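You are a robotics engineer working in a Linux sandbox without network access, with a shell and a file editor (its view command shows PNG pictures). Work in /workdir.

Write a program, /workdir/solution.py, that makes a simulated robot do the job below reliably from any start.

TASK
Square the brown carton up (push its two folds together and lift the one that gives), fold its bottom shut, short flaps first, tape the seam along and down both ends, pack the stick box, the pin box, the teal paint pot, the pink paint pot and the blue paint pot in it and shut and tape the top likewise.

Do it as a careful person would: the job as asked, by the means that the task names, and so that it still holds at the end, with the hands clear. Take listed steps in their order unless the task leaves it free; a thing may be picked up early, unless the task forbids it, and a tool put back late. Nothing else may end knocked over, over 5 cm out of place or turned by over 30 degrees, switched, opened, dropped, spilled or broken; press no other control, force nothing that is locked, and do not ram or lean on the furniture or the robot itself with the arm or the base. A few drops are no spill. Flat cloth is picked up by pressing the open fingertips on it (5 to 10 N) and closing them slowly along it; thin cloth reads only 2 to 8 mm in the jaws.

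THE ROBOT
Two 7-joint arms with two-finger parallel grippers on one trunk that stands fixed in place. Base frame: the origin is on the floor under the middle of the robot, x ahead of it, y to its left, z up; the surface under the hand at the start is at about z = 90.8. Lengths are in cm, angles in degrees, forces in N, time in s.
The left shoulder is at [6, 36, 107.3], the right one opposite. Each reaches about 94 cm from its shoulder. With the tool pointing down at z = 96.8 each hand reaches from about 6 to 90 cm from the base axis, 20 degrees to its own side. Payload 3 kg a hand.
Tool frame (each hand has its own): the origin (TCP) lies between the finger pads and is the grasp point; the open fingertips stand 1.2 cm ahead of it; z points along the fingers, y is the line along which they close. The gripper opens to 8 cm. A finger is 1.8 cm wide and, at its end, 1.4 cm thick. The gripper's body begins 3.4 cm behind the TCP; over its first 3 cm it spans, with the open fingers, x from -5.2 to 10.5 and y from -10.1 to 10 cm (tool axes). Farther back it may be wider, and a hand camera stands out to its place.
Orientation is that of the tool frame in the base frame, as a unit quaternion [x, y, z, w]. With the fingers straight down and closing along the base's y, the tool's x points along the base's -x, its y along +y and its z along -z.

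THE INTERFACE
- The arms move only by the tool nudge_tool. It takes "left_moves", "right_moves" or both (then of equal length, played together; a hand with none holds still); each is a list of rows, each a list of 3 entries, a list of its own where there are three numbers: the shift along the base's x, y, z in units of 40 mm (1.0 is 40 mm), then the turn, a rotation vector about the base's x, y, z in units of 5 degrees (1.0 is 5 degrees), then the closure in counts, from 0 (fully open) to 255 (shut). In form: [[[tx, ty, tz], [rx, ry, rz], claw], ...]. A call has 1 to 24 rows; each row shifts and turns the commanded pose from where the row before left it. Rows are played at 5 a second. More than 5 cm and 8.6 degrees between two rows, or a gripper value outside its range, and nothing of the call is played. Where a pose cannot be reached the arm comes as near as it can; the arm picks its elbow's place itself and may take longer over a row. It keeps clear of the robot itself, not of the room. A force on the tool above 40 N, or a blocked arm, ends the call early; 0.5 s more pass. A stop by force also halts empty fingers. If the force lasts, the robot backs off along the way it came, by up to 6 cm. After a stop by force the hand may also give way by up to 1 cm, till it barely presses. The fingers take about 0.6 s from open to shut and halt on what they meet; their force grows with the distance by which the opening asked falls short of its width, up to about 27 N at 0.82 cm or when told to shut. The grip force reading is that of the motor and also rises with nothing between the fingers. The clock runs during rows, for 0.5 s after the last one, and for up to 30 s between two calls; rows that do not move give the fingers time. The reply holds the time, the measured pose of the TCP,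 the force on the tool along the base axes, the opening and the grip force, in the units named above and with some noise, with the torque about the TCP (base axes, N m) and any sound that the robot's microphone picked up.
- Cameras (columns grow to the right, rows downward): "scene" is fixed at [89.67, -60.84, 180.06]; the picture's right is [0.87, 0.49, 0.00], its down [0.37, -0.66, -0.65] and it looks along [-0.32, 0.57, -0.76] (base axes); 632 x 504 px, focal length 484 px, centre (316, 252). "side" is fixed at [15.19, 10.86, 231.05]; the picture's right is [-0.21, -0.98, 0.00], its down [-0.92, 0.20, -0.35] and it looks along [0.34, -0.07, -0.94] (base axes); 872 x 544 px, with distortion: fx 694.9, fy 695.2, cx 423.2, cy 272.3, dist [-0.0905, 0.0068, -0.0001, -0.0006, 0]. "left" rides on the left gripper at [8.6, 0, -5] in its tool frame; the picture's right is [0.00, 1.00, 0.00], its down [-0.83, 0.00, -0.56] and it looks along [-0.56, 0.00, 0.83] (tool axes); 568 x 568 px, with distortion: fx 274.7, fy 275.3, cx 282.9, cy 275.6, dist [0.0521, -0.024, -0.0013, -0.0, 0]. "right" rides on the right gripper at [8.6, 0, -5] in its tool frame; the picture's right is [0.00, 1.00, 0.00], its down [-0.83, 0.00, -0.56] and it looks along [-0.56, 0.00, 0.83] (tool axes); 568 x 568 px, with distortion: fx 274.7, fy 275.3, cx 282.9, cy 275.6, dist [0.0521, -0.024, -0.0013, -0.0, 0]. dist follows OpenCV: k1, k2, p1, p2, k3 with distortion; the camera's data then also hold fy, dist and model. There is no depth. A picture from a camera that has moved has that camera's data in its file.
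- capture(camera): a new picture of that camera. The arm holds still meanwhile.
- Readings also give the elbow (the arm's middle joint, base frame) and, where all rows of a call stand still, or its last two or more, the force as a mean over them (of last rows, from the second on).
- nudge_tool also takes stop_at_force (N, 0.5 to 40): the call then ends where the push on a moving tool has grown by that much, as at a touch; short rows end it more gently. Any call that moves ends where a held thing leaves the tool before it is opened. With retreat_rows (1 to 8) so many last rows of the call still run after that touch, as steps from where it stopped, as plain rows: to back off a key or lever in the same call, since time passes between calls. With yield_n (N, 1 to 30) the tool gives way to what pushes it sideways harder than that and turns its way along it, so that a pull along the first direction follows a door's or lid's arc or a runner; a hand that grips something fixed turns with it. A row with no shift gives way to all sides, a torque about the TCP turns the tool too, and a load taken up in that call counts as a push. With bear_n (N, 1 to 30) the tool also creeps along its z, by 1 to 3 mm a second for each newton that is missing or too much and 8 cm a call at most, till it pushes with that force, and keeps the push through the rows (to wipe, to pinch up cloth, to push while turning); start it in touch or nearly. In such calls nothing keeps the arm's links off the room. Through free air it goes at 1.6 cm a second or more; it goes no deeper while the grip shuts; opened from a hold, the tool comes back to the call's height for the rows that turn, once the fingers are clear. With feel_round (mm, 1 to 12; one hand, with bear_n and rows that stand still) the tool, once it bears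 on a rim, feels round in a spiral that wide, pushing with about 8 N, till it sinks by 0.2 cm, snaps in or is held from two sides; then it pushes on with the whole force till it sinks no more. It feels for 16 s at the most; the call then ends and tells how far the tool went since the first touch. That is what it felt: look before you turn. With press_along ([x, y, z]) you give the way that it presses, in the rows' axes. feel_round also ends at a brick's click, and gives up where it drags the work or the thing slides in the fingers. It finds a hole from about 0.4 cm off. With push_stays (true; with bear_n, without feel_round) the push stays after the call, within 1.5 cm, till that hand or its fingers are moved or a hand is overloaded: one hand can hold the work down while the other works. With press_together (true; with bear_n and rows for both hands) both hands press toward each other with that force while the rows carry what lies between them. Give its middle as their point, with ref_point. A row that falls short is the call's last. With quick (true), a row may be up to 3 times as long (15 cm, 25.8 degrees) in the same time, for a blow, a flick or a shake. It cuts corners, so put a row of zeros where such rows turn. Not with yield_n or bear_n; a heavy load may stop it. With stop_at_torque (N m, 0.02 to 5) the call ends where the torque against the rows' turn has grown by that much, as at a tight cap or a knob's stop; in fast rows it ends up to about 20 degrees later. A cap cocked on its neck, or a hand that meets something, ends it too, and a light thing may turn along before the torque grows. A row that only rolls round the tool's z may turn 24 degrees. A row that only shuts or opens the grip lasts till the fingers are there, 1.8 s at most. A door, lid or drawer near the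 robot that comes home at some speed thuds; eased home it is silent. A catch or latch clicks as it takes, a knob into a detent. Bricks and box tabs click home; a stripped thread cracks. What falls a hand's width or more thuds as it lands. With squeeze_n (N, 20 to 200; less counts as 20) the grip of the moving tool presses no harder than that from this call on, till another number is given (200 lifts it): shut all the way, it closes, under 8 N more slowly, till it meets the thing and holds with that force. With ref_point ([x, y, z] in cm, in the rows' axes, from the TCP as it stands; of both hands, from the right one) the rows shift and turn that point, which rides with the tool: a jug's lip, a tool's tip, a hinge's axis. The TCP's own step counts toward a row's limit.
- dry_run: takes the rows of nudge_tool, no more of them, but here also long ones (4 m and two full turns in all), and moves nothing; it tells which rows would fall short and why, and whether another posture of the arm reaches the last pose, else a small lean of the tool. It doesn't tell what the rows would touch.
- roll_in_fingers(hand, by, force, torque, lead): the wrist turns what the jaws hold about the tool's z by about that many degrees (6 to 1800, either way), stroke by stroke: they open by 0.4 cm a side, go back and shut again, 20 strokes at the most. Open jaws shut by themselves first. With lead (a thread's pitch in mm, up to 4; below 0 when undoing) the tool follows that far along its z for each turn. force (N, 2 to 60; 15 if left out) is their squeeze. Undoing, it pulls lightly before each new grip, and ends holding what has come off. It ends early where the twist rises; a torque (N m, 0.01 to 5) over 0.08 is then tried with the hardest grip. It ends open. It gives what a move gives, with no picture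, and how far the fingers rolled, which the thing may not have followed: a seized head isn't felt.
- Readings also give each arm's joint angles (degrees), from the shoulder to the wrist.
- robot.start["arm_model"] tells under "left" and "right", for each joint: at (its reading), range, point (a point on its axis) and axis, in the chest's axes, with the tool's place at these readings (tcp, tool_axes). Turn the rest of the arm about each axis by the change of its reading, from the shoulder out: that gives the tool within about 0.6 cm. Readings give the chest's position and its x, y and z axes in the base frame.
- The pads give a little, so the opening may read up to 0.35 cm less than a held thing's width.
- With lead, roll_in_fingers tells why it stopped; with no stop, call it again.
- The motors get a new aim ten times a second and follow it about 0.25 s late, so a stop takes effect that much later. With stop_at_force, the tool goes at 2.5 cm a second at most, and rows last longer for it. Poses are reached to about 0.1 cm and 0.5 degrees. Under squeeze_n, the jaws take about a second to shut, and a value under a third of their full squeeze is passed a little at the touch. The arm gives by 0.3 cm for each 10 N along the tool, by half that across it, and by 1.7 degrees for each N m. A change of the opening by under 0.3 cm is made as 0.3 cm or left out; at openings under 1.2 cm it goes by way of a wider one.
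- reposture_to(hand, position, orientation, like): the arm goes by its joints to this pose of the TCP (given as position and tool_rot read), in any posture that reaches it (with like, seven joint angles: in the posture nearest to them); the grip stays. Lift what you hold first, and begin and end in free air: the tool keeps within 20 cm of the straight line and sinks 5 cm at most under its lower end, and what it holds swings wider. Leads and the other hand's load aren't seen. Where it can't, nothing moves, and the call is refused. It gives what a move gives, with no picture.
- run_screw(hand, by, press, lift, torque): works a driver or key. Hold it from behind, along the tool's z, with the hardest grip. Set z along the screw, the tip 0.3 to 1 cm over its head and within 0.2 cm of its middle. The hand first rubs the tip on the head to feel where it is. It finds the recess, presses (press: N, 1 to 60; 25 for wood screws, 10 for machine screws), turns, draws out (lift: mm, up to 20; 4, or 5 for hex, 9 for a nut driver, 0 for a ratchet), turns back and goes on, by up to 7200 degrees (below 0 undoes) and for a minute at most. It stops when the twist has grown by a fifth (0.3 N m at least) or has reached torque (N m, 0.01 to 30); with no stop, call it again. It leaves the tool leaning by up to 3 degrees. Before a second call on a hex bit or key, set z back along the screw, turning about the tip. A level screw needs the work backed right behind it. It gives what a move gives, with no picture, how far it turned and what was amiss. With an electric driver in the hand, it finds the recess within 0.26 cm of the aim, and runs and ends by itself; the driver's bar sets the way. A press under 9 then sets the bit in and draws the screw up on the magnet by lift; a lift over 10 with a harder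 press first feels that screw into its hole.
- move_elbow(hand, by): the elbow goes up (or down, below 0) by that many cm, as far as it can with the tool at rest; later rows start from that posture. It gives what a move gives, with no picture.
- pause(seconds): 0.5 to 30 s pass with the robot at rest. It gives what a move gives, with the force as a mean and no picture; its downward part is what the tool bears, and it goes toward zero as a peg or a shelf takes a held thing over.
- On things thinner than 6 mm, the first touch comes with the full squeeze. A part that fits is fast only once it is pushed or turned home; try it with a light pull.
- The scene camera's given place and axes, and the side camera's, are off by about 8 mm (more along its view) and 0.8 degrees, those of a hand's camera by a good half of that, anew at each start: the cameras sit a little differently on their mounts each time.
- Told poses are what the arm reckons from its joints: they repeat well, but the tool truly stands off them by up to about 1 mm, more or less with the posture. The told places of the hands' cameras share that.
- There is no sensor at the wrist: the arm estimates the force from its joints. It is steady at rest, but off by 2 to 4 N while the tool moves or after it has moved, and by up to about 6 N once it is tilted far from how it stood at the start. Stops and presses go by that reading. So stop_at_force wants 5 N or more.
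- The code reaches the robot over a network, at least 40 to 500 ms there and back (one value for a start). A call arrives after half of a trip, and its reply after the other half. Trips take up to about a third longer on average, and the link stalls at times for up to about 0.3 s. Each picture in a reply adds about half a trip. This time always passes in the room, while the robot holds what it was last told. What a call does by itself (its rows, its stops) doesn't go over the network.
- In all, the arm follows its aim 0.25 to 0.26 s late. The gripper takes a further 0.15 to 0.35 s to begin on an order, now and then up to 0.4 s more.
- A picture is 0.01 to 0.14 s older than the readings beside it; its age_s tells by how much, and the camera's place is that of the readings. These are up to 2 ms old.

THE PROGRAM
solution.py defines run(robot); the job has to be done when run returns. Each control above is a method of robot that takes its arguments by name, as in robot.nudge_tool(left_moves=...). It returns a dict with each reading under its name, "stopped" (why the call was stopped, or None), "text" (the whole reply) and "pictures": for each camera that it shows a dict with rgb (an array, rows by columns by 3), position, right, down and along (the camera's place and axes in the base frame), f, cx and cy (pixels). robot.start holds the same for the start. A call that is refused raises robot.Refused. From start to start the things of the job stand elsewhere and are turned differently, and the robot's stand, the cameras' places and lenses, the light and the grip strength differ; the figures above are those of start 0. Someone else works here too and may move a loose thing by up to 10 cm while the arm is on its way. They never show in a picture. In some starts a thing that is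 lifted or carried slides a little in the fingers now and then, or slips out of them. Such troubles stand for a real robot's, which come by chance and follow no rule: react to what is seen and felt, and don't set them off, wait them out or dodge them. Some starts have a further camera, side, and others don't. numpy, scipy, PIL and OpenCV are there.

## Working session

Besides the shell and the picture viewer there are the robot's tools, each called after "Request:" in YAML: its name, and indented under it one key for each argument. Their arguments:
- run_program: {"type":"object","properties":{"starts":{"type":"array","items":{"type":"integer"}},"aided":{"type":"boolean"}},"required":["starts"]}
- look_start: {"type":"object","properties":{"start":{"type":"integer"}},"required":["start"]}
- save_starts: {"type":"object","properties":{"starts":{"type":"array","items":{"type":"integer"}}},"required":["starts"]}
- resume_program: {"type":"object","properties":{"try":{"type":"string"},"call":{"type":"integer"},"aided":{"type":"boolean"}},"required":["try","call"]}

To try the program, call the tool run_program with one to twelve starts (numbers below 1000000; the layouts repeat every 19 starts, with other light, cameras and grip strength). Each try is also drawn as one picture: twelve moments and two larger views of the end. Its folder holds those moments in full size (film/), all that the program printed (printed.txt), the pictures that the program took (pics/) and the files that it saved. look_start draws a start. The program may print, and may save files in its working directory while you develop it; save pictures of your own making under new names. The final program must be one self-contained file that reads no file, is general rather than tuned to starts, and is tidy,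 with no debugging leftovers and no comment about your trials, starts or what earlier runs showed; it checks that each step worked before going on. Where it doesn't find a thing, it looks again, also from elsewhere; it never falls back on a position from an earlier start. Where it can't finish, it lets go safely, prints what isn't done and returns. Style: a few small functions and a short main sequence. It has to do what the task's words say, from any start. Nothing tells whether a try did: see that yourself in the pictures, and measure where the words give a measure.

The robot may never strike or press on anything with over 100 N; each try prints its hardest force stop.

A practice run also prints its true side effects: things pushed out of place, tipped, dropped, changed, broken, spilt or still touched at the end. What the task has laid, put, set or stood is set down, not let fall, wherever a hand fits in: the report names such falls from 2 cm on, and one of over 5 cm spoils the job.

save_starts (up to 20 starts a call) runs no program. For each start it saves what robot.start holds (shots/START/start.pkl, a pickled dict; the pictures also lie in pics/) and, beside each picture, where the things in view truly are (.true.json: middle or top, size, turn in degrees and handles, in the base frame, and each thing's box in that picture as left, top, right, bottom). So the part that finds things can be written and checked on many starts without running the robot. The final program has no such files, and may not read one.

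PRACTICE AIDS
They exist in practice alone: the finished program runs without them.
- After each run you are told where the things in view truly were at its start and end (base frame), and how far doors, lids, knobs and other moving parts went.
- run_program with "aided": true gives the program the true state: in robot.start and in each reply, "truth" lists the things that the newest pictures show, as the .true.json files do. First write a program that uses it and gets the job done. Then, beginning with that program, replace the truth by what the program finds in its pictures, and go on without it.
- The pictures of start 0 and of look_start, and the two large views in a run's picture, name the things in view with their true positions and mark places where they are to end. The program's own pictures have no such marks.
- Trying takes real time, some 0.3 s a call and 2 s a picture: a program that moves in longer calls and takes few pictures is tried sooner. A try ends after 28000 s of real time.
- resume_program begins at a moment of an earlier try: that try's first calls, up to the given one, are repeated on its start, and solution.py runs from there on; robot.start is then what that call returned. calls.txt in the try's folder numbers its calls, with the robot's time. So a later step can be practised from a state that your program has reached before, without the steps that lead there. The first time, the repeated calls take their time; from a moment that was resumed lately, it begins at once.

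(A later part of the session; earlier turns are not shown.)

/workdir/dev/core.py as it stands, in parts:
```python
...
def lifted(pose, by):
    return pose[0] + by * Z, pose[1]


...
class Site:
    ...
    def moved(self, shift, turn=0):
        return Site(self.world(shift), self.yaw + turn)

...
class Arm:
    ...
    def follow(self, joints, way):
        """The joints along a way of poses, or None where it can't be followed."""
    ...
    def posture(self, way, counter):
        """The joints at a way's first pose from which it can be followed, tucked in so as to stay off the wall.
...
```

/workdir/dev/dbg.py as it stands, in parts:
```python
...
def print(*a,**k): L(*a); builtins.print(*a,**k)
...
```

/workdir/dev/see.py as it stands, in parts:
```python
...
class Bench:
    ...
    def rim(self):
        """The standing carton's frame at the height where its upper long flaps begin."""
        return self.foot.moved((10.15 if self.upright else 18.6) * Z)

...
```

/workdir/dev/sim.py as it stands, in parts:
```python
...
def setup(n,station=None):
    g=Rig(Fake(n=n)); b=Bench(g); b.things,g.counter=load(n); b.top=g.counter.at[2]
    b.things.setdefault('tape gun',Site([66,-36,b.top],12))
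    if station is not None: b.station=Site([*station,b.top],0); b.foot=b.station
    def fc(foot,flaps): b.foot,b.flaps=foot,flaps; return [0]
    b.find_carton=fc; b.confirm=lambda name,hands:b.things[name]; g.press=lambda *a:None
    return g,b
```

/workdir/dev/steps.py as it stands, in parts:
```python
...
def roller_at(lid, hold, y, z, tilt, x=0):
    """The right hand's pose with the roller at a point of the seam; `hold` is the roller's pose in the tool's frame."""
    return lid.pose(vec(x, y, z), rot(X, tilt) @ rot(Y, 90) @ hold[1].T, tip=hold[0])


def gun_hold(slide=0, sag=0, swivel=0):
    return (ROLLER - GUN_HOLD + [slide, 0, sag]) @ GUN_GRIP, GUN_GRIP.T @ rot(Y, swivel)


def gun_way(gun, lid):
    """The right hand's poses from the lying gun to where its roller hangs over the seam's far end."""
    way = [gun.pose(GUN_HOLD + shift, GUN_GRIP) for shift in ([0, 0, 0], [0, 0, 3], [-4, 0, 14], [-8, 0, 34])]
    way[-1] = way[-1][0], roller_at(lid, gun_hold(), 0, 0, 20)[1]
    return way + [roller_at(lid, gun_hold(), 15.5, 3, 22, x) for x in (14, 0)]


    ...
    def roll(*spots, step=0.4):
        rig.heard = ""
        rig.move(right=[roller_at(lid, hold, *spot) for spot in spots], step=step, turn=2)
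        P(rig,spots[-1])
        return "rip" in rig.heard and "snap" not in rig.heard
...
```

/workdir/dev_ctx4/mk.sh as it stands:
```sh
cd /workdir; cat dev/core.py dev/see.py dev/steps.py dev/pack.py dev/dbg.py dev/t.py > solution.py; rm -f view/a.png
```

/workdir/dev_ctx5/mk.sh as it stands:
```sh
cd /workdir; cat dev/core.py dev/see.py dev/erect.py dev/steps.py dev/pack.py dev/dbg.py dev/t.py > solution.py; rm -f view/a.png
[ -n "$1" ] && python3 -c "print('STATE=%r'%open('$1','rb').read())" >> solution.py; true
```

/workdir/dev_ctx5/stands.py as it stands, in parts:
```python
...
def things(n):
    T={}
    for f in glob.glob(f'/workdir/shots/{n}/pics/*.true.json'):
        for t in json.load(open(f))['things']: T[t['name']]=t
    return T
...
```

```bash
cd /workdir; sed -n 70,105p dev/see.py; cat dev/erect.py dev/steps.py
```

```text
    """Points along the visible outline of convex parts, as weights of their corners, and their outward normals."""
    corners = view.pixels(np.concatenate(parts))
    cover, unit, weights, normals, first = np.zeros_like(view.light), np.eye(len(corners)), [], [], 0
    for part in parts:
        hull = first + cv2.convexHull(np.float32(corners[first:first + len(part)]), returnPoints=False).ravel()
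        cv2.fillConvexPoly(cover, np.int32(corners[hull].round()), 1)
        first += len(part)
        for a, b in zip(hull, np.roll(hull, -1)):
            side = corners[b] - corners[a]
            n = min(int(norm(side) / 5 + 0.7), 100)
            weights += [unit[a] + (unit[b] - unit[a]) * (k + 0.5) / n for k in range(n)]
            normals += [vec(side[1], -side[0]) / max(norm(side), 1)] * n
    weights, normals = np.reshape(weights, (-1, len(corners))), np.reshape(normals, (-1, 2))
    beside = view.pixels(weights @ np.concatenate(parts)) + 2 * normals
    keep = view.shows(beside)
    keep[keep] = cover[tuple(np.int32(beside[keep].round()).T[::-1])] == 0
    return weights[keep], normals[keep]


def edge_gaps(view, likeness, parts, reach):
    """Seeks the colour's edge within `reach` of the outline; gives a function of the parts: their gaps from it in pixels."""
    weights, normals = outline(view, parts)
    if not len(weights):
        return lambda parts: []
    seen = weights @ np.concatenate(parts)
    span = 3 + int(reach * view.focal[0] / max(seen[:, 2].mean(), 10))
    steps = np.arange(-span, span, 0.5) + 0.25
    inside = sample(likeness, view.pixels(seen)[:, None] + steps[:, None] * normals[:, None]) > 0
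    offsets = np.where(inside[:, :-1] & ~inside[:, 1:], steps[:-1] + 0.25, 500)
    marks = (view.pixels(seen) * normals).sum(1) + offsets[np.arange(len(seen)), abs(offsets).argmin(1)]
    scale = np.clip(seen[:, 2] / 30, 0.3, 1)  # a pixel counts for less close up
    return lambda parts: ((view.pixels(weights @ np.concatenate(parts)) * normals).sum(1) - marks) * scale


def fit(views, colour, shape, guess, spread, reaches=(4, 3, 2, 1, 0.4, 0.2)):
    """Tunes the numbers of shape(numbers, view), from a guess good to about `spread`, till its outline is on the colour's edge.


# ---------------------------------------------------------------- erecting

AWAY = leaning(0, 0)


def tube_site(flat):
    """Where the opened carton is to lie so that both hands can take its flaps."""
    x, y, z = flat.world(-9.5 * Y)
    return Site([np.clip(x, 68, 72), np.clip(y, -9, 6), z], np.clip(y / 2, -4, 3))


def squaring_way(flat, fold=-30.2, height=0.8):
    """Both hands' poses as the right one lifts its fold toward the left one, while they slide the carton to the tube's site."""
    def pair(angle, tilt=15):
        site = flat.toward(tube_site(flat).moved(0.6 * Y), np.interp(angle, (20, 47), (0, 1)))
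        lean, closing = np.clip(angle - 45, 5, 32), 17 * (cos(2) - cos(angle)) - np.interp(angle, (15, 50), (0, 0.7))
        return (site.pose(vec(-2, 12.7, 1.8 * sin(lean) + 0.3 * (angle > 20) - 0.08),
                          rot(X, -lean) @ tool(-Z, Y), tip=(-0.9, 0, 1.23)),
                site.pose(vec(-2, fold + closing, height + 17 * (sin(angle) - sin(2))),
                          rot(X, tilt) @ tool(-Z, -X), tip=(0, -4, 1.23)))
    return [pair(angle) for angle in (2, *range(5, 86, 5))] + [pair(85, tilt) for tilt in (7, -1)]


def flap_pinches(site, pitch=0, lift=0, shear=0, back=0):
    """Both hands' poses on the short bottom flaps of the open tube, which is pitched up from lying and sheared."""
    middle = (13.55 * sin(pitch) + 8.85 * cos(pitch) + lift) * Z
    return [site.pose(middle + rot(Y, pitch) @ [-11 - back, side * (12 * cos(shear) + 0.2), 1.15 + side * 12 * sin(shear)],
                      rot(Y, pitch) @ tool(X, Z)) for side in (1, -1)]


def standing_way(tube, foot):
    """Both hands' poses as they come to the flaps, turn the tube bottom up, bend it past square and stand it."""
    way = [flap_pinches(tube, 0, 11, back=8), flap_pinches(tube, back=6), flap_pinches(tube), flap_pinches(tube, 0, 7)]
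    way += [flap_pinches(tube.toward(foot.moved(-3 * X), k), 60 * k, 7) for k in np.arange(1, 7) / 6]
    way += [flap_pinches(foot.moved(-3 * X), 60, 7, 47 * (1 - abs(k))) for k in np.linspace(-0.8, 1, 10)]
    return way + [flap_pinches(foot, 89, 1), flap_pinches(foot, 89, -0.2)]


def square_up(rig, bench, height):
    """Pushes the folds together and lifts the right one; the right hand ends holding the open tube down."""
    def squeeze():
        return (rig.force("left") - rig.force("right")) @ flat.axes[:, 1]
    way = squaring_way(bench.things["carton"])
    rig.ready_both([[lifted(pose, 10) for pose in way[0]], *way[::2]])
    flat = bench.confirm("carton", HANDS)
    start = squaring_way(flat, height=height)[0]
    rig.opening.update(left=0, right=8)
    rig.both([[lifted(pose, 1) for pose in start]], step=1.5)
    rig.both([start, squaring_way(flat, -28, height)[0]], step=0.3)
    for fold in np.arange(-27.6, -25.5, 0.2):
        way = squaring_way(flat, fold, height)
        rig.both(way[:1])
        if squeeze() > 23:
            break
    P(rig,'pushed %.1f'%fold)
    rig.both(way[1:5], step=0.6)
    P(rig,'20')
    if squeeze() < 9:
        raise Moved("the carton's fold didn't rise")
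    rig.both(way[5:10], step=0.6, turn=2)
    P(rig,'45')
    rig.both(way[10:], step=0.6, turn=2)
    rig.press("right", 9)
    P(rig,'square')
    return True


def stand_up(rig, bench):
    """Takes the open tube by its short bottom flaps and stands it bottom up at the station."""
    tube = tube_site(bench.things["carton"])
    rig.move(left=[(rig.aim["left"][0] + shift, rig.aim["left"][1]) for shift in ([0, 2.5, 5], [-8, 6, 22])], step=2)
    rig.opening["left"] = 6.5
    rig.ready("left", [pair[0] for pair in standing_way(tube, bench.station)])
    numbers, share = fit([bench.view("left")], "carton",
                         lambda numbers, view: view.local(Site([*numbers[:2], bench.top], numbers[2]).world(lying(numbers[3]))),
                         vec(*tube.at[:2], tube.yaw, 90), vec(3, 3, 6, 6))
    P(rig,f'tube {numbers.round(1)} {share:.2f} {tube.at}')
    if share < 0.4 or abs(numbers[3] - 90) > 12:
        raise Failed("the carton didn't open")
    tube = Site([*numbers[:2], bench.top], numbers[2]).moved(-10 * cos(numbers[3]) * Y)
    way = standing_way(tube, bench.station)
    rig.move(left=[pair[0] for pair in way[1:3]], step=2)
    rig.pinch("left")
    rig.move(right=[(rig.aim["right"][0] + shift, rig.aim["right"][1]) for shift in ([0, -1, 3], [-7, -7, 8])], step=2)
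    rig.opening["right"] = 6.5
    rig.ready("right", [pair[1] for pair in way])
    rig.move(right=[pair[1] for pair in way[1:3]], step=2)
    rig.pinch("right")
    P(rig,'pinched')
    rig.both(way[3:-1], step=1.5, turn=5)
    rig.both(way[-1:], step=0.3)
    rig.grip(left=6, right=6)
    rig.both([flap_pinches(bench.station, 89, back=6), flap_pinches(bench.station, 75, back=12)], step=2)
    del bench.things["carton"]
    rest(rig, bench)
    bench.find_carton(bench.station, (0, 0))


# ---------------------------------------------------------------- folding

def fold_short_flaps(rig, bench):
    """Bends both short flaps far in at once, so that they stay down."""
    def tips(y, z):
        return [bench.rim().pose(vec(0, side * y, z - 0.35), rot(X, -15 * side) @ AWAY, tip=(0, 4.7 * side, 0.5))
                for side in (1, -1)]

    def on_flaps(angle):
        radius = np.interp(angle, (30, 70), (6, 4))
        return tips(12 - radius * sin(angle) + 1.2 * cos(angle), radius * cos(angle) + 1.2 * sin(angle))
    way = [on_flaps(angle) for angle in range(0, 136, 15)]
    rig.ready_both([tips(17, 16), tips(15, 6), *way])
    rig.both([tips(15, 6)], step=2)
    rig.both(way, step=0.6)
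    P(rig,'creased')
    rig.both([*way[:3:-1], tips(15, 11), tips(17, 16)], step=1)
    rest(rig, bench)
    bench.find_carton(bench.foot, (68, bench.flaps[1]))
    if bench.flaps[0] < 45:
        raise Failed("the short flaps don't stay down")


def turn_carton(rig, bench, goal, flare=0):
    """Takes the long flaps by their top edges, bends them out by `flare` and slides the carton to a new site."""
    def pinches(share, bend, lift=0):
        rim = bench.foot.toward(goal, share).moved(bench.rim().at - bench.foot.at)
        grips = rot(X, -20 if flare else -45) @ tool(-Z, Y), rot(X, -15) @ tool(-Z, -Y)
        return [rim.pose(vec(8.67 * side, y, lift) + rot(Y, bend * side) @ (7 * Z), rot(Y, bend * side) @ grip)
                for side, y, grip in zip((1, -1), (9.5, -1), grips)]
    way = [pinches(0, 0, 8)] + [pinches(0, flare * k) for k in (0, 0.5, 1, 0.5)] + [pinches(k, 0) for k in np.linspace(0, 1, 17)]
    rig.ready_both(way)
    rig.opening.update(left=7, right=7)
    rig.both(way[1:2], step=1.5)
    rig.pinch(*HANDS)
    rig.both(way[2:], turn=5)
    P(rig,'turned')
    rig.grip(left=5, right=5)
    rig.both([pinches(1, 0, 7)], step=1.5)
    rest(rig, bench)
    bench.find_carton(goal, (bench.flaps[0], -flare / 4))


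def astride(rim, x, z, lean=24):
    """The left hand's pose with a finger on each side of the seam."""
    return rim.pose(vec(x, -0.5, z), rot(X, lean) @ tool(-Z, -Y), tip=(0, 4, 1.2))


def from_side(rim, x, z, lean=30, edge=-0.9, y=-1):
    """The left hand's pose as it reaches in across its long flap, with both fingers along the seam."""
    return rim.pose(vec(x, y, z), leaning(0, lean), tip=(edge, 0, 1.2))


def fold_long_flaps(rig, bench):
    """Folds the long flaps over the short ones; the left hand ends holding both down."""
    def pinch(angle, y=-9.7):
        return rim.pose(vec(8.5, y, 0) + rot(Y, -angle) @ [0.17, 0, 7], rot(Y, -angle) @ tool(Y, Z))

    def on_flap(angle, radius):
        return -8.5 + radius * sin(angle) - 0.35 * cos(angle), radius * cos(angle) + 0.35 * sin(angle)

    def pushing(angle):
        return from_side(rim, *on_flap(angle, np.interp(angle, (50, 70), (6.5, 5))), edge=np.interp(angle, (50, 70), (0.9, -0.9)))
    rim, start = bench.rim().moved(0 * Z, -180), bench.flaps[1]
    rig.ready("right", [lifted(pinch(start, -19), 10), pinch(start, -19), pinch(start), pinch(61), pinch(61, -17)])
    rig.ready("left", [from_side(rim, 0, 15), from_side(rim, 1, 0), pushing(-25), astride(rim, -9, 9, 10), astride(rim, -4, 0),
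                       from_side(rim, -12, 7, 58), from_side(rim, -6.5, 0, 58)])
    rig.opening.update(left=8, right=5)
    rig.both([(from_side(rim, 0, 10), pinch(start, -19)), (from_side(rim, 1, 4, y=0), pinch(start, -15))], step=2)
    rig.both([(from_side(rim, 1, -0.5, y=0), pinch(start))], step=0.8)
    rig.pinch("right")
    P(rig,'held')
    rig.move(right=[pinch(angle) for angle in range(5, 46, 5)], turn=3)
    P(rig,45)
    rig.move(left=[from_side(rim, 0, 8, y=0), from_side(rim, -2, 11)], step=1.2)
    rig.move(right=[pinch(angle) for angle in (50, 55, 61)], turn=3)
    P(rig,61)
    rig.move(left=[from_side(rim, -12, 11), pushing(-27)])
    rig.move(left=[pushing(angle) for angle in range(-12, 89, 10)], step=0.7)
    P(rig,88)
    rig.move(left=[pushing(50), from_side(rim, -8, 8, edge=0.9), from_side(rim, -8, 10, edge=0.9)], step=1.5)
    rig.move(left=[astride(rim, -9, 9, 10), astride(rim, -7, 5.5, 10)])
    rig.move(left=[astride(rim, *on_flap(angle, 5), 10) for angle in (35, 48, 61)], step=0.7)
    P(rig,'astride')
    rig.grip(right=1.25)
    rig.move(right=[pinch(61, -17)], step=1.5)
    rig.shift("right", vec(-3, -16, 8))
    rig.move(left=[astride(rim, -4, 1.7, 15), astride(rim, -4, 1.4)], step=0.7, turn=3)
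    rig.move(left=[astride(rim, -4, 0.2)], step=0.3)
    rig.press("left", 18)
    P(rig,'down')
    rest(rig, bench, "right")
    bench.find_carton(bench.foot, (90, 90))
    if bench.flaps[1] < 78:
        raise Failed("the long flaps aren't shut")


# ---------------------------------------------------------------- taping

GUN_HOLD = vec(4.4, 0, 2.9)
GUN_GRIP = leaning(180, -17)
ROLLER = vec(23.3, -3.2, 2.9)
RIBBON = np.vstack([disc(0, 0, 1.2, (-2.4, 2.4)), lattice([-7], (-0.2, 0), (-2.4, 2.4))])  # the tape about the roller


def roller_at(lid, hold, y, z, tilt, x=0):
    """The right hand's pose with the roller at a point of the seam; `hold` is the roller's pose in the tool's frame."""
    return lid.pose(vec(x, y, z), rot(X, tilt) @ rot(Y, 90) @ hold[1].T, tip=hold[0])


def gun_hold(slide=0, sag=0, swivel=0):
    return (ROLLER - GUN_HOLD + [slide, 0, sag]) @ GUN_GRIP, GUN_GRIP.T @ rot(Y, swivel)


def gun_way(gun, lid):
    """The right hand's poses from the lying gun to where its roller hangs over the seam's far end."""
    way = [gun.pose(GUN_HOLD + shift, GUN_GRIP) for shift in ([0, 0, 0], [0, 0, 3], [-4, 0, 14], [-8, 0, 34])]
    way[-1] = way[-1][0], roller_at(lid, gun_hold(), 0, 0, 20)[1]
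    return way + [roller_at(lid, gun_hold(), 15.5, 3, 22, x) for x in (14, 0)]


def take_gun(rig, bench, lid):
    """Grips the tape gun by its handle, and gives the way on from there."""
    way = gun_way(bench.things["tape gun"], lid)
    rig.ready("right", [lifted(way[2], 8), *way, roller_at(lid, gun_hold(), -13, -8, 67)])
    rig.move(right=[lifted(way[0], 9)] * 2, step=2.5)
    way = gun_way(bench.confirm("tape gun", ["right"]), lid)
    rig.opening["right"] = 5.5
    if rig.move(right=[lifted(way[0], 5), way[0]], step=0.5, touch=8):
        raise Moved("the fingers met something above the tape gun")
    rig.grip(right=0)
    if abs(rig.width("right") - 2.2) > 0.3:
        raise Moved("the tape gun isn't in the fingers")
    return way[1:]


def sight_roller(rig, bench):
    """How the gun sits in the right hand, from where the left camera sees its roller."""
    def shape(numbers, view):
        (position, rotation), (roller, axes) = rig.pose("right"), gun_hold(*numbers)
        return [view.local(position + (roller + RIBBON @ axes.T) @ rotation.T)]
    numbers, share = fit([bench.view("left")], "tape", shape, np.zeros(3), vec(3, 5, 8))
    P(rig,f'roller {numbers.round(2)} {share:.2f}'); G(rig)
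    if share < 0.35:
        raise Failed("the tape gun's roller isn't in sight")
    return gun_hold(*numbers)


def lay_tape(rig, lid, hold):
    """Rolls the tape up the far end, along the seam and down the near end, and cuts it; the left hand makes way.

    Tells whether the tape was heard to run off the roll all along.
    """
    def roll(*spots, step=0.4):
        rig.heard = ""
        rig.move(right=[roller_at(lid, hold, *spot) for spot in spots], step=step, turn=2)
        P(rig,spots[-1])
        return "rip" in rig.heard and "snap" not in rig.heard
    roll((15.5, 3, 22), (15.5, -8, 15), step=1.5)
    roll((12.1, -8, 15))
    ran = roll((12.1, -0.3, 20))
    roll((12.9, 0, 22), (13, 0.6, 22), (12.9, 1.7, 22), (11.8, 1.7, 22))
    rig.press("right", rig.force("right")[2] + 9)
    lid = lid.moved((rig.aim["right"][0] - roller_at(lid, hold, 11.8, 0.8, 22)[0]) * Z)
    P(rig,'lid %.2f'%lid.at[2])
    ran &= roll((6, 0.7, 8), step=0.5)
    rig.shift("left", vec(-2, 3, 4), step=1)
    rig.move(left=[from_side(lid, -12, 7, 58), from_side(lid, -6.5, 1.5, 58)])
    rig.move(left=[from_side(lid, -6.5, -0.3, 58)], step=0.3)
    rig.press("left", 16)
    ran &= roll((0, 0.6, 25), (-8, 0.3, 47), (-12.3, 0.1, 60), step=0.6)
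    roll((-13.6, 0.3, 64), (-14.4, 0, 67), (-14.1, -1, 67), (-12.6, -1.2, 67))
    ran &= roll((-12.6, -7.8, 67))
    roll((-13.4, -7.5, 50), (-13.6, -6, 40), (-13.6, -5.5, 37))
    roll((-17, -5, 37), (-21, 3, 20, 10), step=1.5)
    rig.shift("left", vec(-2, 5, 10), step=2)
    return ran


def use_gun(rig, bench):
    """Fetches the gun, lays a strip and puts the gun back where it lay; tells whether the tape ran."""
    def attempt(rig, bench):
        way, hold = take_gun(rig, bench, lid), gun_hold()
        rig.move(right=way[:2] if ran else way, step=2, turn=4)
        if not ran:
            hold = sight_roller(rig, bench)
            ran.append(lay_tape(rig, lid, hold))
            rig.move(right=way[2:0:-1], step=2, turn=4)
        laid = home.pose(ROLLER, hold[1].T, tip=hold[0])
        rig.move(right=[lifted(laid, 7), lifted(laid, 2)], step=2, turn=4); G(rig)
        rig.move(right=[laid], step=0.4)
        rig.grip(right=5)
        rig.shift("right", 8 * Z, step=2)
        return True
    lid, home, ran = bench.rim().moved(0.35 * Z, -180), bench.things["tape gun"], []
    keep_at(rig, bench, attempt, ["right"])
    return ran[0]


def taped_share(rim, view):
    """The share of the seam's length that shows a deeper orange than the flaps beside it."""
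    pixels = view.pixels(view.local(rim.world(lattice((-5.5, -1, 1, 5.5), np.linspace(-11, 11, 23), [0.35]))))
    left, *middle, right = sample(view.likeness("tape"), pixels.reshape(4, -1, 2))
    L('tape',np.percentile(np.maximum(*middle) - (left + right) / 2,(0,10,50)).round(2))
    return np.mean(np.maximum(*middle) - (left + right) / 2 > 0.1)


def tape_seam(rig, bench):
    """Tapes the seam that the left hand holds shut; a faulty strip gets a second one over it."""
    for second in (False, True):
        if second:
            rim = bench.rim().moved(0 * Z, -180)
            rig.ready("left", [astride(rim, -4, 12), astride(rim, -4, 0), from_side(rim, -12, 7, 58)])
            rig.move(left=[astride(rim, -4, 0.2)], step=0.6)
            rig.press("left", 18)
        ran = use_gun(rig, bench)
        rest(rig, bench)
        views = bench.find_carton(bench.foot, (90, 90))
        if (ran or second) and max(taped_share(bench.rim(), view) for view in views) > 0.9:
            return
    raise Failed("the tape doesn't cover the seam")


# ---------------------------------------------------------------- turning over

def turn_over(rig, bench):
    """Takes the carton between both hands by its long walls and stands it on its other end."""
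    def hands(angle, height, gap=-0.45):
        lean = 10 * cos(angle)
        return [bench.foot.pose(vec(side * (8.85 + gap + 0.9 * abs(sin(lean))), 0, height),
                                rot(X, angle) @ rot(Y, -side * lean) @ tool(-side * X, -Z), tip=(0, 0, 1.2)) for side in (1, -1)]
    way = [hands(angle, 19.5) for angle in range(0, 181, 6)]
    leave = [hands(180, 7.5, 1), hands(180, 10, 2.5), hands(180, 28, 2.5)]
    rig.ready_both([hands(0, 34, 2), hands(0, 11.5, 2), *way, *leave])
    rig.both([hands(0, 11.5, 2)], step=2)
    rig.both([hands(0, 11.5)], step=0.4)
    P(rig,'squeeze')
    rig.both([*way, hands(180, 8.5)], step=1.5)
    rig.both([hands(180, 7.4)], step=0.3)
    P(rig,'set')
    rig.both(leave, step=1.5)
    bench.upright = True
    rest(rig, bench)
    bench.find_carton(bench.foot, (0, 0))
```

```bash
cd /workdir; cat dev/pack.py dev/main.py dev/dbg.py dev/t.py dev/mk.sh dev/py.sh dev/grid.py dev/sim.py dev/fake.py
```

```text
# ---------------------------------------------------------------- making room and packing

LANE = 2.9  # the hand with its camera fills the carton's width when its fingers are this far off the seam
SLOTS = [(1, -1), (-1, -1), (1, 1), (-1, 1), (1, 0)]  # the lane and the end of the carton
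HOLD_OFFSET = {"pin box": 0.8, "stick box": -LANE}
WIDE = 7.2


def packing_site(bench):
    return bench.station.moved(-3.5 * X)


class Errand:
    """One hand's dealings with one thing. A grip is (camera azimuth, lean, opening); shut fingers slide the thing."""

    def __init__(self, rig, bench, name, hand, site=None):
        self.rig, self.bench, self.name, self.hand = rig, bench, name, hand
        self.site, self.solids, (self.middle, self.size) = site or bench.things[name], bench.solids(name), BLOCKS[name][0]

    def hold(self, site, grip):
        azimuth, lean, opening = grip
        rotation, top = leaning(azimuth - self.site.yaw, lean), self.middle + self.size[2] * Z
        if not opening:
            inward = rotation[:, 2] * [1, 1, 0] * (lean > 40)
            return site.pose(top - 0.4 * Z - 0.8 * inward / max(abs(inward[1]), 3 / self.size[0]), rotation, tip=(-0.9 * np.sign(lean), 0, 1.2))
        if lean:
            return site.pose(top - 1.2 * Z, rotation)
        return site.pose(top - 0.5 * Z, rotation, tip=(-HOLD_OFFSET.get(self.name, 0.3), 0, 0))

    def leeway(self, site, grip, solids):
        pose = self.hold(site, grip)
        return room(hand_points(pose, grip[2]), solids) if self.rig.arm[self.hand].spans(lifted(pose, 7)) else 0

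    def grips(self, site, leans, opening, solids):
        """The grips for which there is room at a site, the best first; azimuths are counted as the wrist winds."""
        round_, side = "pot" in self.name or not opening, SIDE[self.hand]
        turns = (side * (np.arange(0, 360, 15) if round_ else site.yaw + vec(0, 180)) + 40) % 360 - 40
        rated = {(side * turn, lean, opening): self.leeway(site, (side * turn - site.yaw + self.site.yaw, lean, opening), solids)
                 for turn, lean in product(turns[turns < 235], leans) if round_ or abs(lean) < 20}
        return sorted((grip for grip in rated if rated[grip] > 0.6),
                      key=lambda grip: abs(grip[1]) / 20 + abs(sin(grip[0])) / 2 - min(rated[grip], 2.5))

    def way_to(self, site, grip):
        """From high beside the station down to the thing."""
        hold = self.hold(site, grip)
        high = max([7] + [z for z in (11, 15, 19) if self.rig.arm[self.hand].spans(lifted(hold, z + 3))])
        return [(self.bench.station.at + [-3, 21 * SIDE[self.hand], 28], hold[1]), lifted(hold, high), lifted(hold, 6), hold]

    def way_in(self, grip, slot):
        """From beside the station over the carton's flaps and down into a slot."""
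        (lane, end), foot = slot, self.bench.foot
        gate, last = self.way_to(self.site, grip)[0][0], 180 * SIDE[self.hand] * (lane > 0)
        over = foot.world([LANE * lane, 0, 24])
        way = [(gate + (over - gate) * k, leaning(grip[0] + (last + foot.yaw - grip[0]) * k, 0)) for k in (0, 0.5, 1)]
        return way + [lifted(way[-1], -13), foot.pose(vec(LANE * lane, 2.15 * end, self.size[2] + 0.15 + 0.3 * abs(end)),
                                                      rot(X, 7 * end) @ leaning(last, 0))]

    def works(self, way, grip, rest=()):
        clear = all(room(hand_points(pose, grip[2]), self.solids) > 0.5 for ends in zip(way, way[1:]) for pose in between(*ends, 3, 15))
        return clear and self.rig.can_follow(self.hand, [*way, *rest])

    def packing_grip(self, slot):
        for grip in self.grips(self.site, [0], WIDE, self.solids)[:8]:
            if self.works(self.way_to(self.site, grip), grip, self.way_in(grip, slot)):
                return grip
        return None

    def spots(self, busy):
        """Free spots for the thing, the near and roomy ones first."""
        def bearing(point):
            return np.degrees(np.arctan2(*(point - self.rig.arm[self.hand].shoulder)[1::-1]))
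        rated = []
        for at in lattice(range(50, 83, 2), SIDE[self.hand] * np.arange(12, 62, 2), self.site.at[2:]):
            spot = Site(at, self.site.yaw + bearing(at) - bearing(self.site.at))
            ground, way = footprint(spot, self.size), norm(at - self.site.at)
            gap, on_counter = room(ground, self.solids), self.rig.counter.local(ground)
            if (way > 2 and gap > 1.2 and on_counter[:, 0].min() > 2.5 and at[1] > self.bench.things["tape gun"].at[1] - 10
                    and room(busy, [(spot, self.size)]) > 1.5):
                rated.append((way - 4 * min(gap, 5) - 2 * min(-on_counter[:, 1].mean(), 16), spot))
        return [spot for _, spot in sorted(rated, key=lambda entry: entry[0])]

    def parking(self, spots):
        """A grip and the first of the spots to which the thing can be carried or slid with it; or None."""
        openings = [WIDE] if "pot" in self.name else [WIDE, 0] if "box" in self.name else [0]
        grips = [grip for opening in openings for grip in self.grips(self.site, (0, -15, 15, 30, 46), opening, self.solids)]
        for spot in islice(spots, 25 if grips else 0):
            free = all(room(footprint(self.site.toward(spot, k).moved(self.middle), self.size), self.solids) > 0.5
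                       for k in np.linspace(0.2, 1, 7))
            fitting = (grip for grip in grips if (grip[2] or free) and self.leeway(spot, grip, self.solids) > 0.8)
            for grip in islice(fitting, 6):
                if self.works(self.way_to(self.site, grip)[:3] + self.way_to(spot, grip)[::-1], grip):
                    return grip, spot
        return None

    def go(self, way, **options):
        return self.rig.move(**{self.hand: way}, **options)

    def take(self, grip, onward):
        """Goes to the thing, looks at it again and grips it or presses on it; gives the way that it came."""
        way = self.way_to(self.site, grip)
        self.rig.ready(self.hand, way + onward)
        self.go(way[1:3], step=3)
        way = self.way_to(self.bench.confirm(self.name, HANDS if self.name == "carton" else [self.hand]), grip)
        self.rig.grip(**{self.hand: grip[2]})
        if self.go([lifted(way[3], 0 if grip[2] else 0.7)], step=0.5, touch=8):
            raise Moved(f"the fingers met something above the {self.name}")
        if grip[2]:
            self.rig.grip(squeeze=20, **{self.hand: 0})
            P(self.rig,'took '+self.name)
            if abs(self.rig.width(self.hand) - self.size[1]) > 0.7:
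                raise Moved(f"the {self.name} isn't in the fingers")
        return way

    def set_down(self, way):
        self.go([way[2], lifted(way[3], 1)], step=1.5, turn=4)
        self.go(way[3:], step=0.3)
        self.rig.grip(**{self.hand: WIDE})

    def park(self, grip, spot):
        onward = self.way_to(spot, grip)
        way = self.take(grip, onward[::-1])
        if grip[2]:
            self.go([way[2]], step=1.5)
            self.set_down(onward)
        else:
            self.go([way[3], onward[3]], step=0.6, turn=2)
        self.bench.things[self.name] = spot
        self.go(onward[2:0:-1], step=2.5)
        self.rig.grip(**{self.hand: 8})
        self.bench.confirm(self.name, [self.hand])
        self.go(onward[:1])

    def pack(self, grip, slot):
        """Sets the thing down in the carton and, unless it belongs in the middle, shoves it to its end."""
        onward = self.way_in(grip, slot)
        way = self.take(grip, onward)
        self.go(way[2:0:-1] + onward[:3], step=2.5, turn=6)
        if self.go(onward[3:], step=0.5, touch=9) and self.rig.aim[self.hand][0][2] > onward[-1][0][2] + 0.7:
            P(self.rig,'caught'); show(self.rig,self.hand)
            self.go(onward[2::-1] + way[1:2], step=2.5, turn=6)
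            self.set_down(way)
            raise Moved("the hand caught on the carton")
        P(self.rig,'in')
        self.rig.grip(**{self.hand: self.size[1] + 1.2}); I(self.rig,self.name,self.bench.foot)
        if slot[1]:
            self.shove(*slot, onward[2][1])
        self.go(onward[3:1:-1], step=2)
        if not self.bench.holds(self.name, self.bench.view(self.hand)):
            raise Moved(f"the {self.name} isn't in the carton")
        del self.bench.things[self.name]
        self.rig.shift(self.hand, vec(-6, 0, 5))

    def shove(self, lane, end, rotation):
        """Gets behind the thing with shut fingers, and pushes it by opening them."""
        def fingers(y, z, roll=0):
            return self.bench.foot.world([LANE * lane, y * end, z]), rot(self.bench.foot.axes[:, 0], roll * end) @ rotation
        self.go([fingers(1.5, 7)], step=0.8)
        self.rig.grip(**{self.hand: 0})
        self.go([fingers(-2.15, 7, -7), fingers(-2.15, 4.3, -7)], step=0.8, turn=4); P(self.rig,'behind')
        self.go([fingers(1, 3.8)], step=0.5, turn=3)
        for opening in (3, 5.5, 8):
            self.rig.grip(**{self.hand: opening})
        P(self.rig,'pushed'); I(self.rig,self.name,self.bench.foot)
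        self.rig.opening[self.hand] = 7


def errands(rig, bench, names):
    return [Errand(rig, bench, name, hand) for name in names for hand in HANDS
            if (bench.things[name].at[1] - bench.station.at[1]) * SIDE[hand] > -14]


def in_the_way(bench, busy):
    return [name for name in SIZES if name in bench.things and room(busy, [(bench.things[name], SIZES[name])]) < 0.6]


def park_one(rig, bench, names, busy, slot=None):
    """Moves one of the things off the busy points and, given a slot, to where it can be packed from; or else a neighbour."""
    around = np.vstack([busy] + [footprint(bench.things[name], vec(*SIZES[name]) + 10) for name in names])
    for movers, avoid, goal in ((names, busy, slot), (in_the_way(bench, around), around, None)):
        for errand in errands(rig, bench, movers):
            plan = errand.parking(spot for spot in errand.spots(avoid)
                                  if not goal or Errand(rig, bench, errand.name, errand.hand, spot).packing_grip(goal))
            if plan:
                D('park',errand,plan)
                return errand.park(*plan)
    raise Failed("can't get at the " + ", the ".join(names))


def flat_site(rig, bench):
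    """The nearest site of the flat carton at which both hands can get at its folds."""
    flat = bench.things["carton"]
    for shift in sorted(lattice(range(0, -15, -2), range(0, 13, 2), [0]), key=norm):
        way = squaring_way(Site(flat.at + shift, flat.yaw))
        if (room(hand_points(way[0][1], 8), bench.solids("carton", *SIZES)) > 1
                and all(rig.can_follow(hand, [lifted(poses[0], 10), *poses[::2]]) for hand, poses in zip(HANDS, zip(*way)))):
            return Site(flat.at + shift * (1 + 1.5 / max(norm(shift), 1)), flat.yaw)
    raise Failed("can't get at the carton's folds")


def busy_points(rig, bench, flat=None):
    """Low points that the carton or the hands will pass while it is worked on, and those that it will hide from the arms."""
    points = [bench.station.world(disc(0, 0, radius, [0])) for radius in (3, 7, 11, 15.4)]
    points += [bench.station.world(lattice(range(-24, -11, 3), range(-16, 7, 3), [3])),
               footprint(packing_site(bench), OPEN_CARTON), hand_points(bench.things["tape gun"].pose(GUN_HOLD, GUN_GRIP), 6)]
    if flat:
        tube = tube_site(flat)
        points += [bench.station.world(lattice(range(12, 40, 3), range(-12, 13, 3), [0])),
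                   footprint(flat.moved(-8.5 * Y), (25, 39)), footprint(tube, (27.2, 25))]
        points += [hand_points(pose, opening) for pair in squaring_way(flat) + [flap_pinches(tube, back=back) for back in (0, 3, 6)]
                   for pose, opening in zip(pair, (0, 8))]
    return np.concatenate(points)


def make_room(rig, bench):
    """Does one thing toward a clear work place, and tells whether it is clear."""
    flat = flat_site(rig, bench) if "carton" in bench.things else None
    busy = busy_points(rig, bench, flat)
    if in_the_way(bench, busy):
        park_one(rig, bench, in_the_way(bench, busy), busy)
    elif flat and norm(flat.at - bench.things["carton"].at) > 1:
        errand = Errand(rig, bench, "carton", "right")
        plan = errand.parking([flat])
        if not plan:
            raise Failed("can't slide the carton")
        D('park',errand,plan)
        errand.park(*plan)
    else:
        return True
    return False


def pack_one(rig, bench):
    """Packs one thing or brings one within reach, and tells whether all are in: the small ones first, then the stick box."""
    names = [name for name in SIZES if name in bench.things]
    slot, names = SLOTS[-len(names)], names[:-1] or names
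    for errand in errands(rig, bench, names):
        grip = errand.packing_grip(slot)
        if grip:
            D('pack',errand,(grip,))
            errand.pack(grip, slot)
            rest(rig, bench, errand.hand)
            bench.find_carton(bench.foot, bench.flaps)
            break
    else:
        park_one(rig, bench, names, bench.foot.at[None], slot)
    return not SIZES.keys() & bench.things.keys()


# ---------------------------------------------------------------- the job

def erect(rig, bench):
    heights = cycle((0.8, 0.95, 0.65))
    rest(rig, bench)
    keep_at(rig, bench, lambda rig, bench: make_room(rig, bench) and square_up(rig, bench, next(heights)))
    stand_up(rig, bench)


def fold_shut(rig, bench):
    fold_short_flaps(rig, bench); SAVE(bench,'creased')
    turn_carton(rig, bench, bench.station.moved(0 * Z, 80)); SAVE(bench,'turned')
    fold_long_flaps(rig, bench)


def turn_upright(rig, bench):
    turn_over(rig, bench); SAVE(bench,'over')
    turn_carton(rig, bench, packing_site(bench), flare=35)


def pack(rig, bench):
    keep_at(rig, bench, pack_one)


STEPS = [("finding the things", survey), ("squaring the carton up", erect),
         ("folding the bottom shut", fold_shut), ("taping the bottom", tape_seam),
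         ("turning the carton upright", turn_upright), ("packing the things", pack),
         ("folding the top shut", fold_shut), ("taping the top", tape_seam)]


def run(robot):
    rig = Rig(robot)
    bench = Bench(rig)
    for index, (_, step) in enumerate(STEPS):
        try:
            step(rig, bench)
        except (Failed, robot.Refused) as trouble:
            print(f"Stopped: {trouble}. Not done: " + ", ".join(what for what, _ in STEPS[index:]) + ".")
            with suppress(Failed, robot.Refused):
                let_go(rig, bench)
            return
    print("The carton is packed and taped.")

# ---- debugging aids
import traceback,builtins
def L(*a,**k): builtins.print(*a,file=open('log.txt','a'),flush=True)
def print(*a,**k): L(*a); builtins.print(*a,**k)
def T_(g,n): return ([t for t in g.reply.get('truth',[]) if t['name']==n]+[None])[0]
def P(g,tag=''):
    r=g.reply; T=r.get('truth',[])
    L(tag,r['time'],' '.join('%s=%.0f'%(''.join(w[0] for w in t['name'].split()[2:]),t['now']) for t in sorted(T,key=lambda t:t['name'].split()[::-1]) if 'now' in t and 2.5<abs(t['now']) and abs(t['now']-90)>2 and ('flap' in t['name'] or 'right wall' in t['name'])),*[(*t['centre'],t['yaw'],t['tilt']) for t in T if t['name']=='brown carton'],r['left_contact_force'],r['right_contact_force'],r['left_gripper_width'],r['right_gripper_width'],r.get('heard') or '',*[h[0]+str((g.pose(h)[0]-g.aim[h][0]).round(2).tolist()) for h in HANDS if norm(g.pose(h)[0]-g.aim[h][0])>.55])
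def show(g,h,tag=''):
    r=g.reply; L(tag,h[0],'p',r[h+'_position'],'aim',g.aim[h][0].round(2),'T',r[h+'_torque'],'q',[int(a) for a in r[h+'_joint angles']])
def snap(g,c): return g.robot.capture(camera=c)['pictures'][c]
def run(robot):
    np.set_printoptions(suppress=True); g=Rig(Spy(robot))
    for h in HANDS: g.opening[h]=0 if g.reply[h+'_gripper_force']>5 else min(8,g.width(h))
    try: main(g)
    except (Failed,robot.Refused) as e:
        print('FAILED',g.reply['time'],e,[(f.name,f.lineno) for f in traceback.extract_tb(e.__traceback__)][2:7]); snap(g,'scene'); P(g); show(g,'left'); show(g,'right')
def G(g):
    t=T_(g,'blue tape gun'); p,R=g.pose('right')
    if t: L('      gun',(GUN_GRIP@R.T@(t['centre']-p)+GUN_HOLD-[9.33,1.72,0]).round(2))
def I(g,n,foot):
    t=T_(g,n)
    if t: L('      ',n,foot.local(t['centre']).round(1),t['yaw'],t['tilt'])
QUIET=[0]
def V(b,name,best):
    if QUIET[0] and best[0] is not None: return
    T={t['name']:t for t in getattr(b.rig.robot,'seen',[])}; e=''
    if name=='standing':
        t=T.get('brown carton')
        if t: e='true %s %s %s'%((vec(*t['centre'][:2])+8.67*min((s*vec(-sin(t['yaw']),cos(t['yaw'])) for s in(1,-1)),key=lambda d:norm(t['centre'][:2]+8.67*d-best[0][:2]))).round(1),t['yaw']+90,T.get('brown carton right wall',{}).get('now'))
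    else:
        t=T.get({'tape gun':'blue tape gun','carton':'brown carton'}.get(name,name))
        if t and best[0] is not None: e='err %s'%(best[0][:2]-(t['handles'][0] if 'gun' in name else t['centre'])[:2]).round(2)
    L('  see',name,None if best[0] is None else best[0].round(1),'%.2f'%best[1],e)
class Spy:
    def __init__(s,r): s.r=r; s.seen=[]
    def __getattr__(s,k): return getattr(s.r,k)
    def capture(s,**k):
        r=s.r.capture(**k); s.seen=s.seen[-200:]+list(r.get('truth',[])); return r
import pickle,os
def SAVE(b,tag):
    tag='%s%d'%(tag,b.upright); L('==',tag,b.rig.reply['time']); f=lambda v:('S',v.at,v.yaw) if isinstance(v,Site) else {k:f(x) for k,x in v.items()} if isinstance(v,dict) else [f(x) for x in v] if isinstance(v,(list,tuple)) else v
    pickle.dump(f({**{k:v for k,v in vars(b).items() if k!='rig'},'counter':b.rig.counter}),open(tag+'.pkl','wb'))
def LOAD(g):
    f=lambda v:Site(*v[1:]) if isinstance(v,tuple) else {k:f(x) for k,x in v.items()} if isinstance(v,dict) else [f(x) for x in v] if isinstance(v,list) else v
    b=Bench.__new__(Bench); vars(b).update(f(pickle.loads(STATE))); b.rig=g; g.counter=b.counter; return b
def D(what,e,plan): L(' ',what,e.name,e.hand,e.site.at[:2].round(),'grip',np.round(plan[0]),*[('->',*s.at[:2].round().tolist()) for s in plan[1:]],flush=True)
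def main(g):
    b=Bench(g)
    for _,step in STEPS: step(g,b); SAVE(b,step.__name__)
    snap(g,'scene'); print('done')
cd /workdir; cat dev/core.py dev/see.py dev/erect.py dev/steps.py dev/pack.py dev/main.py dev/dbg.py dev/t.py > solution.py; rm -f view/a.png
[ -n "$1" ] && python3 -c "print('STATE=%r'%open('$1','rb').read())" >> solution.py; true
PYTHONPATH=$PYTHONPATH:/workdir/dev:/workdir python3 "$@"
from sim import *
S.taped_share=lambda *a:1; S.fit=lambda v,c,s,guess,*a:(guess,1); Bench.view=lambda s,c:None
def go(n,x,y,up,dz=0):
    g,b=setup(n,(x,y)); b.top+=dz; b.station.at[2]+=dz; b.upright=up; b.flaps=(0,-9*up); g.width=lambda h:2.2 if st is tape_seam else .35; out=''
    steps=[(fold_short_flaps,),(turn_carton,b.station.moved(0*Z,80)),(fold_long_flaps,),(tape_seam,)]+[(turn_over,),(turn_carton,Site([max(62,x-4),y,b.top],0),35)]*(not up)
    for st,*a in steps:
        g.robot.log=[]
        try: st(g,b,*a)
        except Failed as e: out+=' | %s %s %s'%(st.__name__,e,[f.lineno for f in traceback.extract_tb(e.__traceback__)][1:3]); break
        L=g.robot.log; out+=' | %3.0f %2.0f %2.0f'%(max(g.arm[h].leftmost(q,g.counter) for h,q in L if h=='left'),*[min(q[3] for h,q in L if h==k) for k in HANDS])
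    print(n,x,y,up,'%.1f'%b.top,out,flush=True)
if __name__=='__main__':
  for a in eval(sys.argv[1]): go(*a)
# offline kinematic run of the steps for the layouts in db.pkl
import sys,time; sys.path[:0]=['/workdir','/workdir/dev']
import solution as S
from solution import *
from fake import Fake, why
from plot import load, plot, sheet, DB
np.set_printoptions(precision=1,suppress=True,linewidth=200)
S.P=lambda g,tag='':None; S.G=lambda g:None; S.I=lambda *a:None
def setup(n,station=None):
    g=Rig(Fake(n=n)); b=Bench(g); b.things,g.counter=load(n); b.top=g.counter.at[2]
    b.things.setdefault('tape gun',Site([66,-36,b.top],12))
    if station is not None: b.station=Site([*station,b.top],0); b.foot=b.station
    def fc(foot,flaps): b.foot,b.flaps=foot,flaps; return [0]
    b.find_carton=fc; b.confirm=lambda name,hands:b.things[name]; g.press=lambda *a:None
    return g,b
# offline kinematic stand-in for the robot: python3 dev/fake.py "ql" "qr"
import sys,pickle,numpy as np
sys.path.insert(0,'/workdir'); import solution as S
from scipy.spatial.transform import Rotation as R
class Fake:
    class Refused(Exception): pass
    def __init__(s,q=None,n=6):
        st=pickle.load(open(f'/workdir/shots/{n}/start.pkl','rb')); s.st=st
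        s.arm={h:S.Arm(st['arm_model'][h],st['chest position']) for h in S.HANDS}
        s.q={h:np.array(st['arm_model'][h]['at'],float) for h in S.HANDS}; s.q.update(q or {}); s.t=0; s.log=[]
        s.p={h:s.arm[h].forward(s.q[h])[:2] for h in S.HANDS}; s.start=s.rep()
    def rep(s,why=None):
        r=dict(s.st); r['stopped']=why; r['heard']='rip'; r['time']=round(s.t)
        for h in S.HANDS: r[h+'_position']=s.p[h][0].round(2); r[h+'_tool_rot']=R.from_matrix(s.p[h][1]).as_quat(); r[h+'_joint angles']=s.q[h]
        return r
    def nudge_tool(s,**k):
        for h in S.HANDS:
            for a,b,c in k.get(h+'_moves',[]):
                s.p[h]=(s.p[h][0]+np.array(a)*4,R.from_rotvec(np.array(b)*5,degrees=True).as_matrix()@s.p[h][1]); s.t+=.2; s.st[h+'_gripper_width']=8*(1-c/255)+(.8 if c<255 else .35)
                q=s.arm[h].inverse(s.q[h],s.p[h])
                if q is None: return s.rep(h+' out of reach')
                s.q[h]=q; s.log.append((h,q))
        return s.rep()
    def reposture_to(s,hand,position,orientation,like):
        s.q[hand]=np.array(like); s.p[hand]=(np.array(position),R.from_quat(orientation).as_matrix()); s.log.append((hand,s.q[hand])); return s.rep()
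    def capture(s,camera): return s.st
def P(g,tag=''): print(tag,g.robot.q['left'].astype(int),g.robot.q['right'].astype(int),'sway %.1f'%g.arm['left'].leftmost(g.robot.q['left']))
S.P=P
if __name__=='__main__': S.run(Fake({h:np.array(eval(a),float) for h,a in zip(S.HANDS,sys.argv[1:])}))
def why(h,way,every=1,elbows=(0,)):
    a=Fake().arm[h]; seen=[]
    for e in elbows:
      for f in (0,-100,100):
        for w in (-45,-150,60):
            q=a.inverse(S.vec(20,10,e,100,f,70,w),way[0],e)
            if q is None or any(abs(q-s).max()<5 for s in seen): continue
            seen.append(q); print('seed',e,f,w,q.astype(int))
            for i in range(1,len(way)):
                t=a.follow(q,way[i-1:i+1])
                if t is None: print('   fails at',i,q.astype(int)); break
                q=t[-1]
                if i%every==0 or i==len(way)-1: P_=a.forward(q)[2]; print('  ',i,q.astype(int),'elbow',P_[3].astype(int),'wrist',P_[5].astype(int))
```

```bash
cd /workdir; sh dev/mk.sh; cat > /tmp/a.py <<'E'
from sim import *
for n,x,y in [(9,66,4),(9,66,0),(9,66,-4),(9,68,4)]:
  g,b=setup(n,(x,y)); b.foot=b.station.moved(0*Z,80)
  for up in (0,1):
    b.upright=up; lid=b.rim().moved(.35*Z,-180); out=''
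    for tilt in (60,63,65,67,70):
        way=gun_way(b.things['tape gun'],lid); H=gun_hold()
        w=[lifted(way[2],8),*way]+[roller_at(lid,H,*s) for s in [(15.5,-8,15),(12.1,-8,15),(12,1,22),(6,.7,8),(0,.6,25),(-8,.3,47),(-12.3,.1,60),(-14.4,0,tilt),(-12.6,-1.2,tilt),(-12.6,-7.8,tilt)]]
        q=g.arm['right'].posture(w,g.counter)[0]
        out+=' | %d %s'%(tilt,None if q is None else (q[2].round(),g.arm['right'].follow(q,w)[-1].astype(int)))
    print(n,x,y,up,b.top.round(1),out,w[-1][0].round())
E
sh dev/py.sh /tmp/a.py
```

```text
9 66 4 0 90.3  | 60 (np.float64(-0.0), array([ 14, -19,  36, 141, 149,  34, -25])) | 63 (np.float64(-0.0), array([ 13, -19,  38, 142, 152,  35, -30])) | 65 (np.float64(-0.0), array([ 12, -19,  40, 143, 154,  36, -34])) | 67 (np.float64(-0.0), array([ 11, -19,  41, 144, 156,  37, -37])) | 70 (np.float64(-0.0), array([ 10, -19,  43, 145, 159,  39, -42])) [ 37.   9. 111.]
9 66 4 1 90.3  | 60 (np.float64(-0.0), array([ 15,  -8,  35, 145, 157,  43, -41])) | 63 (np.float64(20.0), array([-13, -15,  65, 146, 159,  47, -37])) | 65 None | 67 None | 70 None [ 37.   9. 102.]
9 66 0 0 90.3  | 60 (np.float64(-0.0), array([ 13, -25,  34, 147, 144,  38, -19])) | 63 (np.float64(-0.0), array([ 12, -26,  36, 149, 147,  39, -24])) | 65 (np.float64(-0.0), array([ 11, -26,  37, 149, 149,  40, -27])) | 67 (np.float64(-0.0), array([ 11, -26,  38, 150, 151,  41, -30])) | 70 (np.float64(-0.0), array([ 10, -26,  40, 151, 154,  43, -35])) [ 37.   5. 111.]
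9 66 0 1 90.3  | 60 (np.float64(-0.0), array([ 12, -14,  34, 151, 152,  46, -35])) | 63 (np.float64(-0.0), array([ 11, -14,  36, 152, 155,  48, -40])) | 65 (np.float64(-0.0), array([ 11, -13,  37, 153, 157,  49, -44])) | 67 (np.float64(-0.0), array([ 10, -13,  38, 153, 158,  50, -47])) | 70 None [ 37.   5. 102.]
9 66 -4 0 90.3  | 60 (np.float64(-0.0), array([ 13, -31,  30, 153, 138,  42, -14])) | 63 (np.float64(-0.0), array([ 12, -32,  32, 155, 141,  43, -19])) | 65 (np.float64(-0.0), array([ 11, -32,  34, 155, 143,  44, -22])) | 67 (np.float64(-0.0), array([ 10, -32,  35, 156, 145,  45, -25])) | 70 (np.float64(-0.0), array([ 10, -32,  37, 157, 148,  46, -30])) [ 37.   1. 111.]
9 66 -4 1 90.3  | 60 (np.float64(-0.0), array([ 11, -20,  32, 157, 147,  50, -31])) | 63 (np.float64(-0.0), array([ 10, -19,  34, 158, 150,  51, -35])) | 65 (np.float64(-0.0), array([  9, -19,  35, 158, 152,  52, -39])) | 67 (np.float64(-0.0), array([  9, -18,  36, 159, 153,  54, -42])) | 70 (np.float64(-0.0), array([  8, -18,  38, 160, 156,  56, -47])) [ 37.   1. 102.]
9 68 4 0 90.3  | 60 (np.float64(-0.0), array([ 16, -15,  33, 139, 147,  34, -26])) | 63 (np.float64(-0.0), array([ 14, -15,  35, 140, 150,  35, -32])) | 65 (np.float64(-0.0), array([ 14, -15,  36, 141, 152,  36, -35])) | 67 (np.float64(-0.0), array([ 13, -15,  37, 142, 154,  37, -39])) | 70 (np.float64(-0.0), array([ 12, -15,  38, 143, 157,  39, -44])) [ 39.   9. 111.]
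9 68 4 1 90.3  | 60 (np.float64(-0.0), array([ 16,  -5,  32, 142, 155,  42, -41])) | 63 (np.float64(-0.0), array([ 15,  -5,  33, 143, 157,  44, -46])) | 65 (np.float64(-0.0), array([ 15,  -4,  34, 144, 159,  46, -50])) | 67 None | 70 None [ 39.   9. 102.]
```

```bash
cd /workdir; python3 - <<'E'
s=open('dev/steps.py').read()
s=s.replace("roller_at(lid, gun_hold(), -13, -8, 67)","roller_at(lid, gun_hold(), -13, -8, 60)")
s=s.replace("roll((-13.6, 0.3, 64), (-14.4, 0, 67), (-14.1, -1, 67), (-12.6, -1.2, 67))","roll((-13.6, 0.3, 63), (-14.4, 0, 65), (-14.1, -1, 65), (-12.7, -1.2, 65))")
s=s.replace("roll((-12.6, -7.8, 67))","roll((-12.7, -7.8, 65))")
open('dev/steps.py','w').write(s)
E
sh dev/mk.sh
```

```text
(no output)
```

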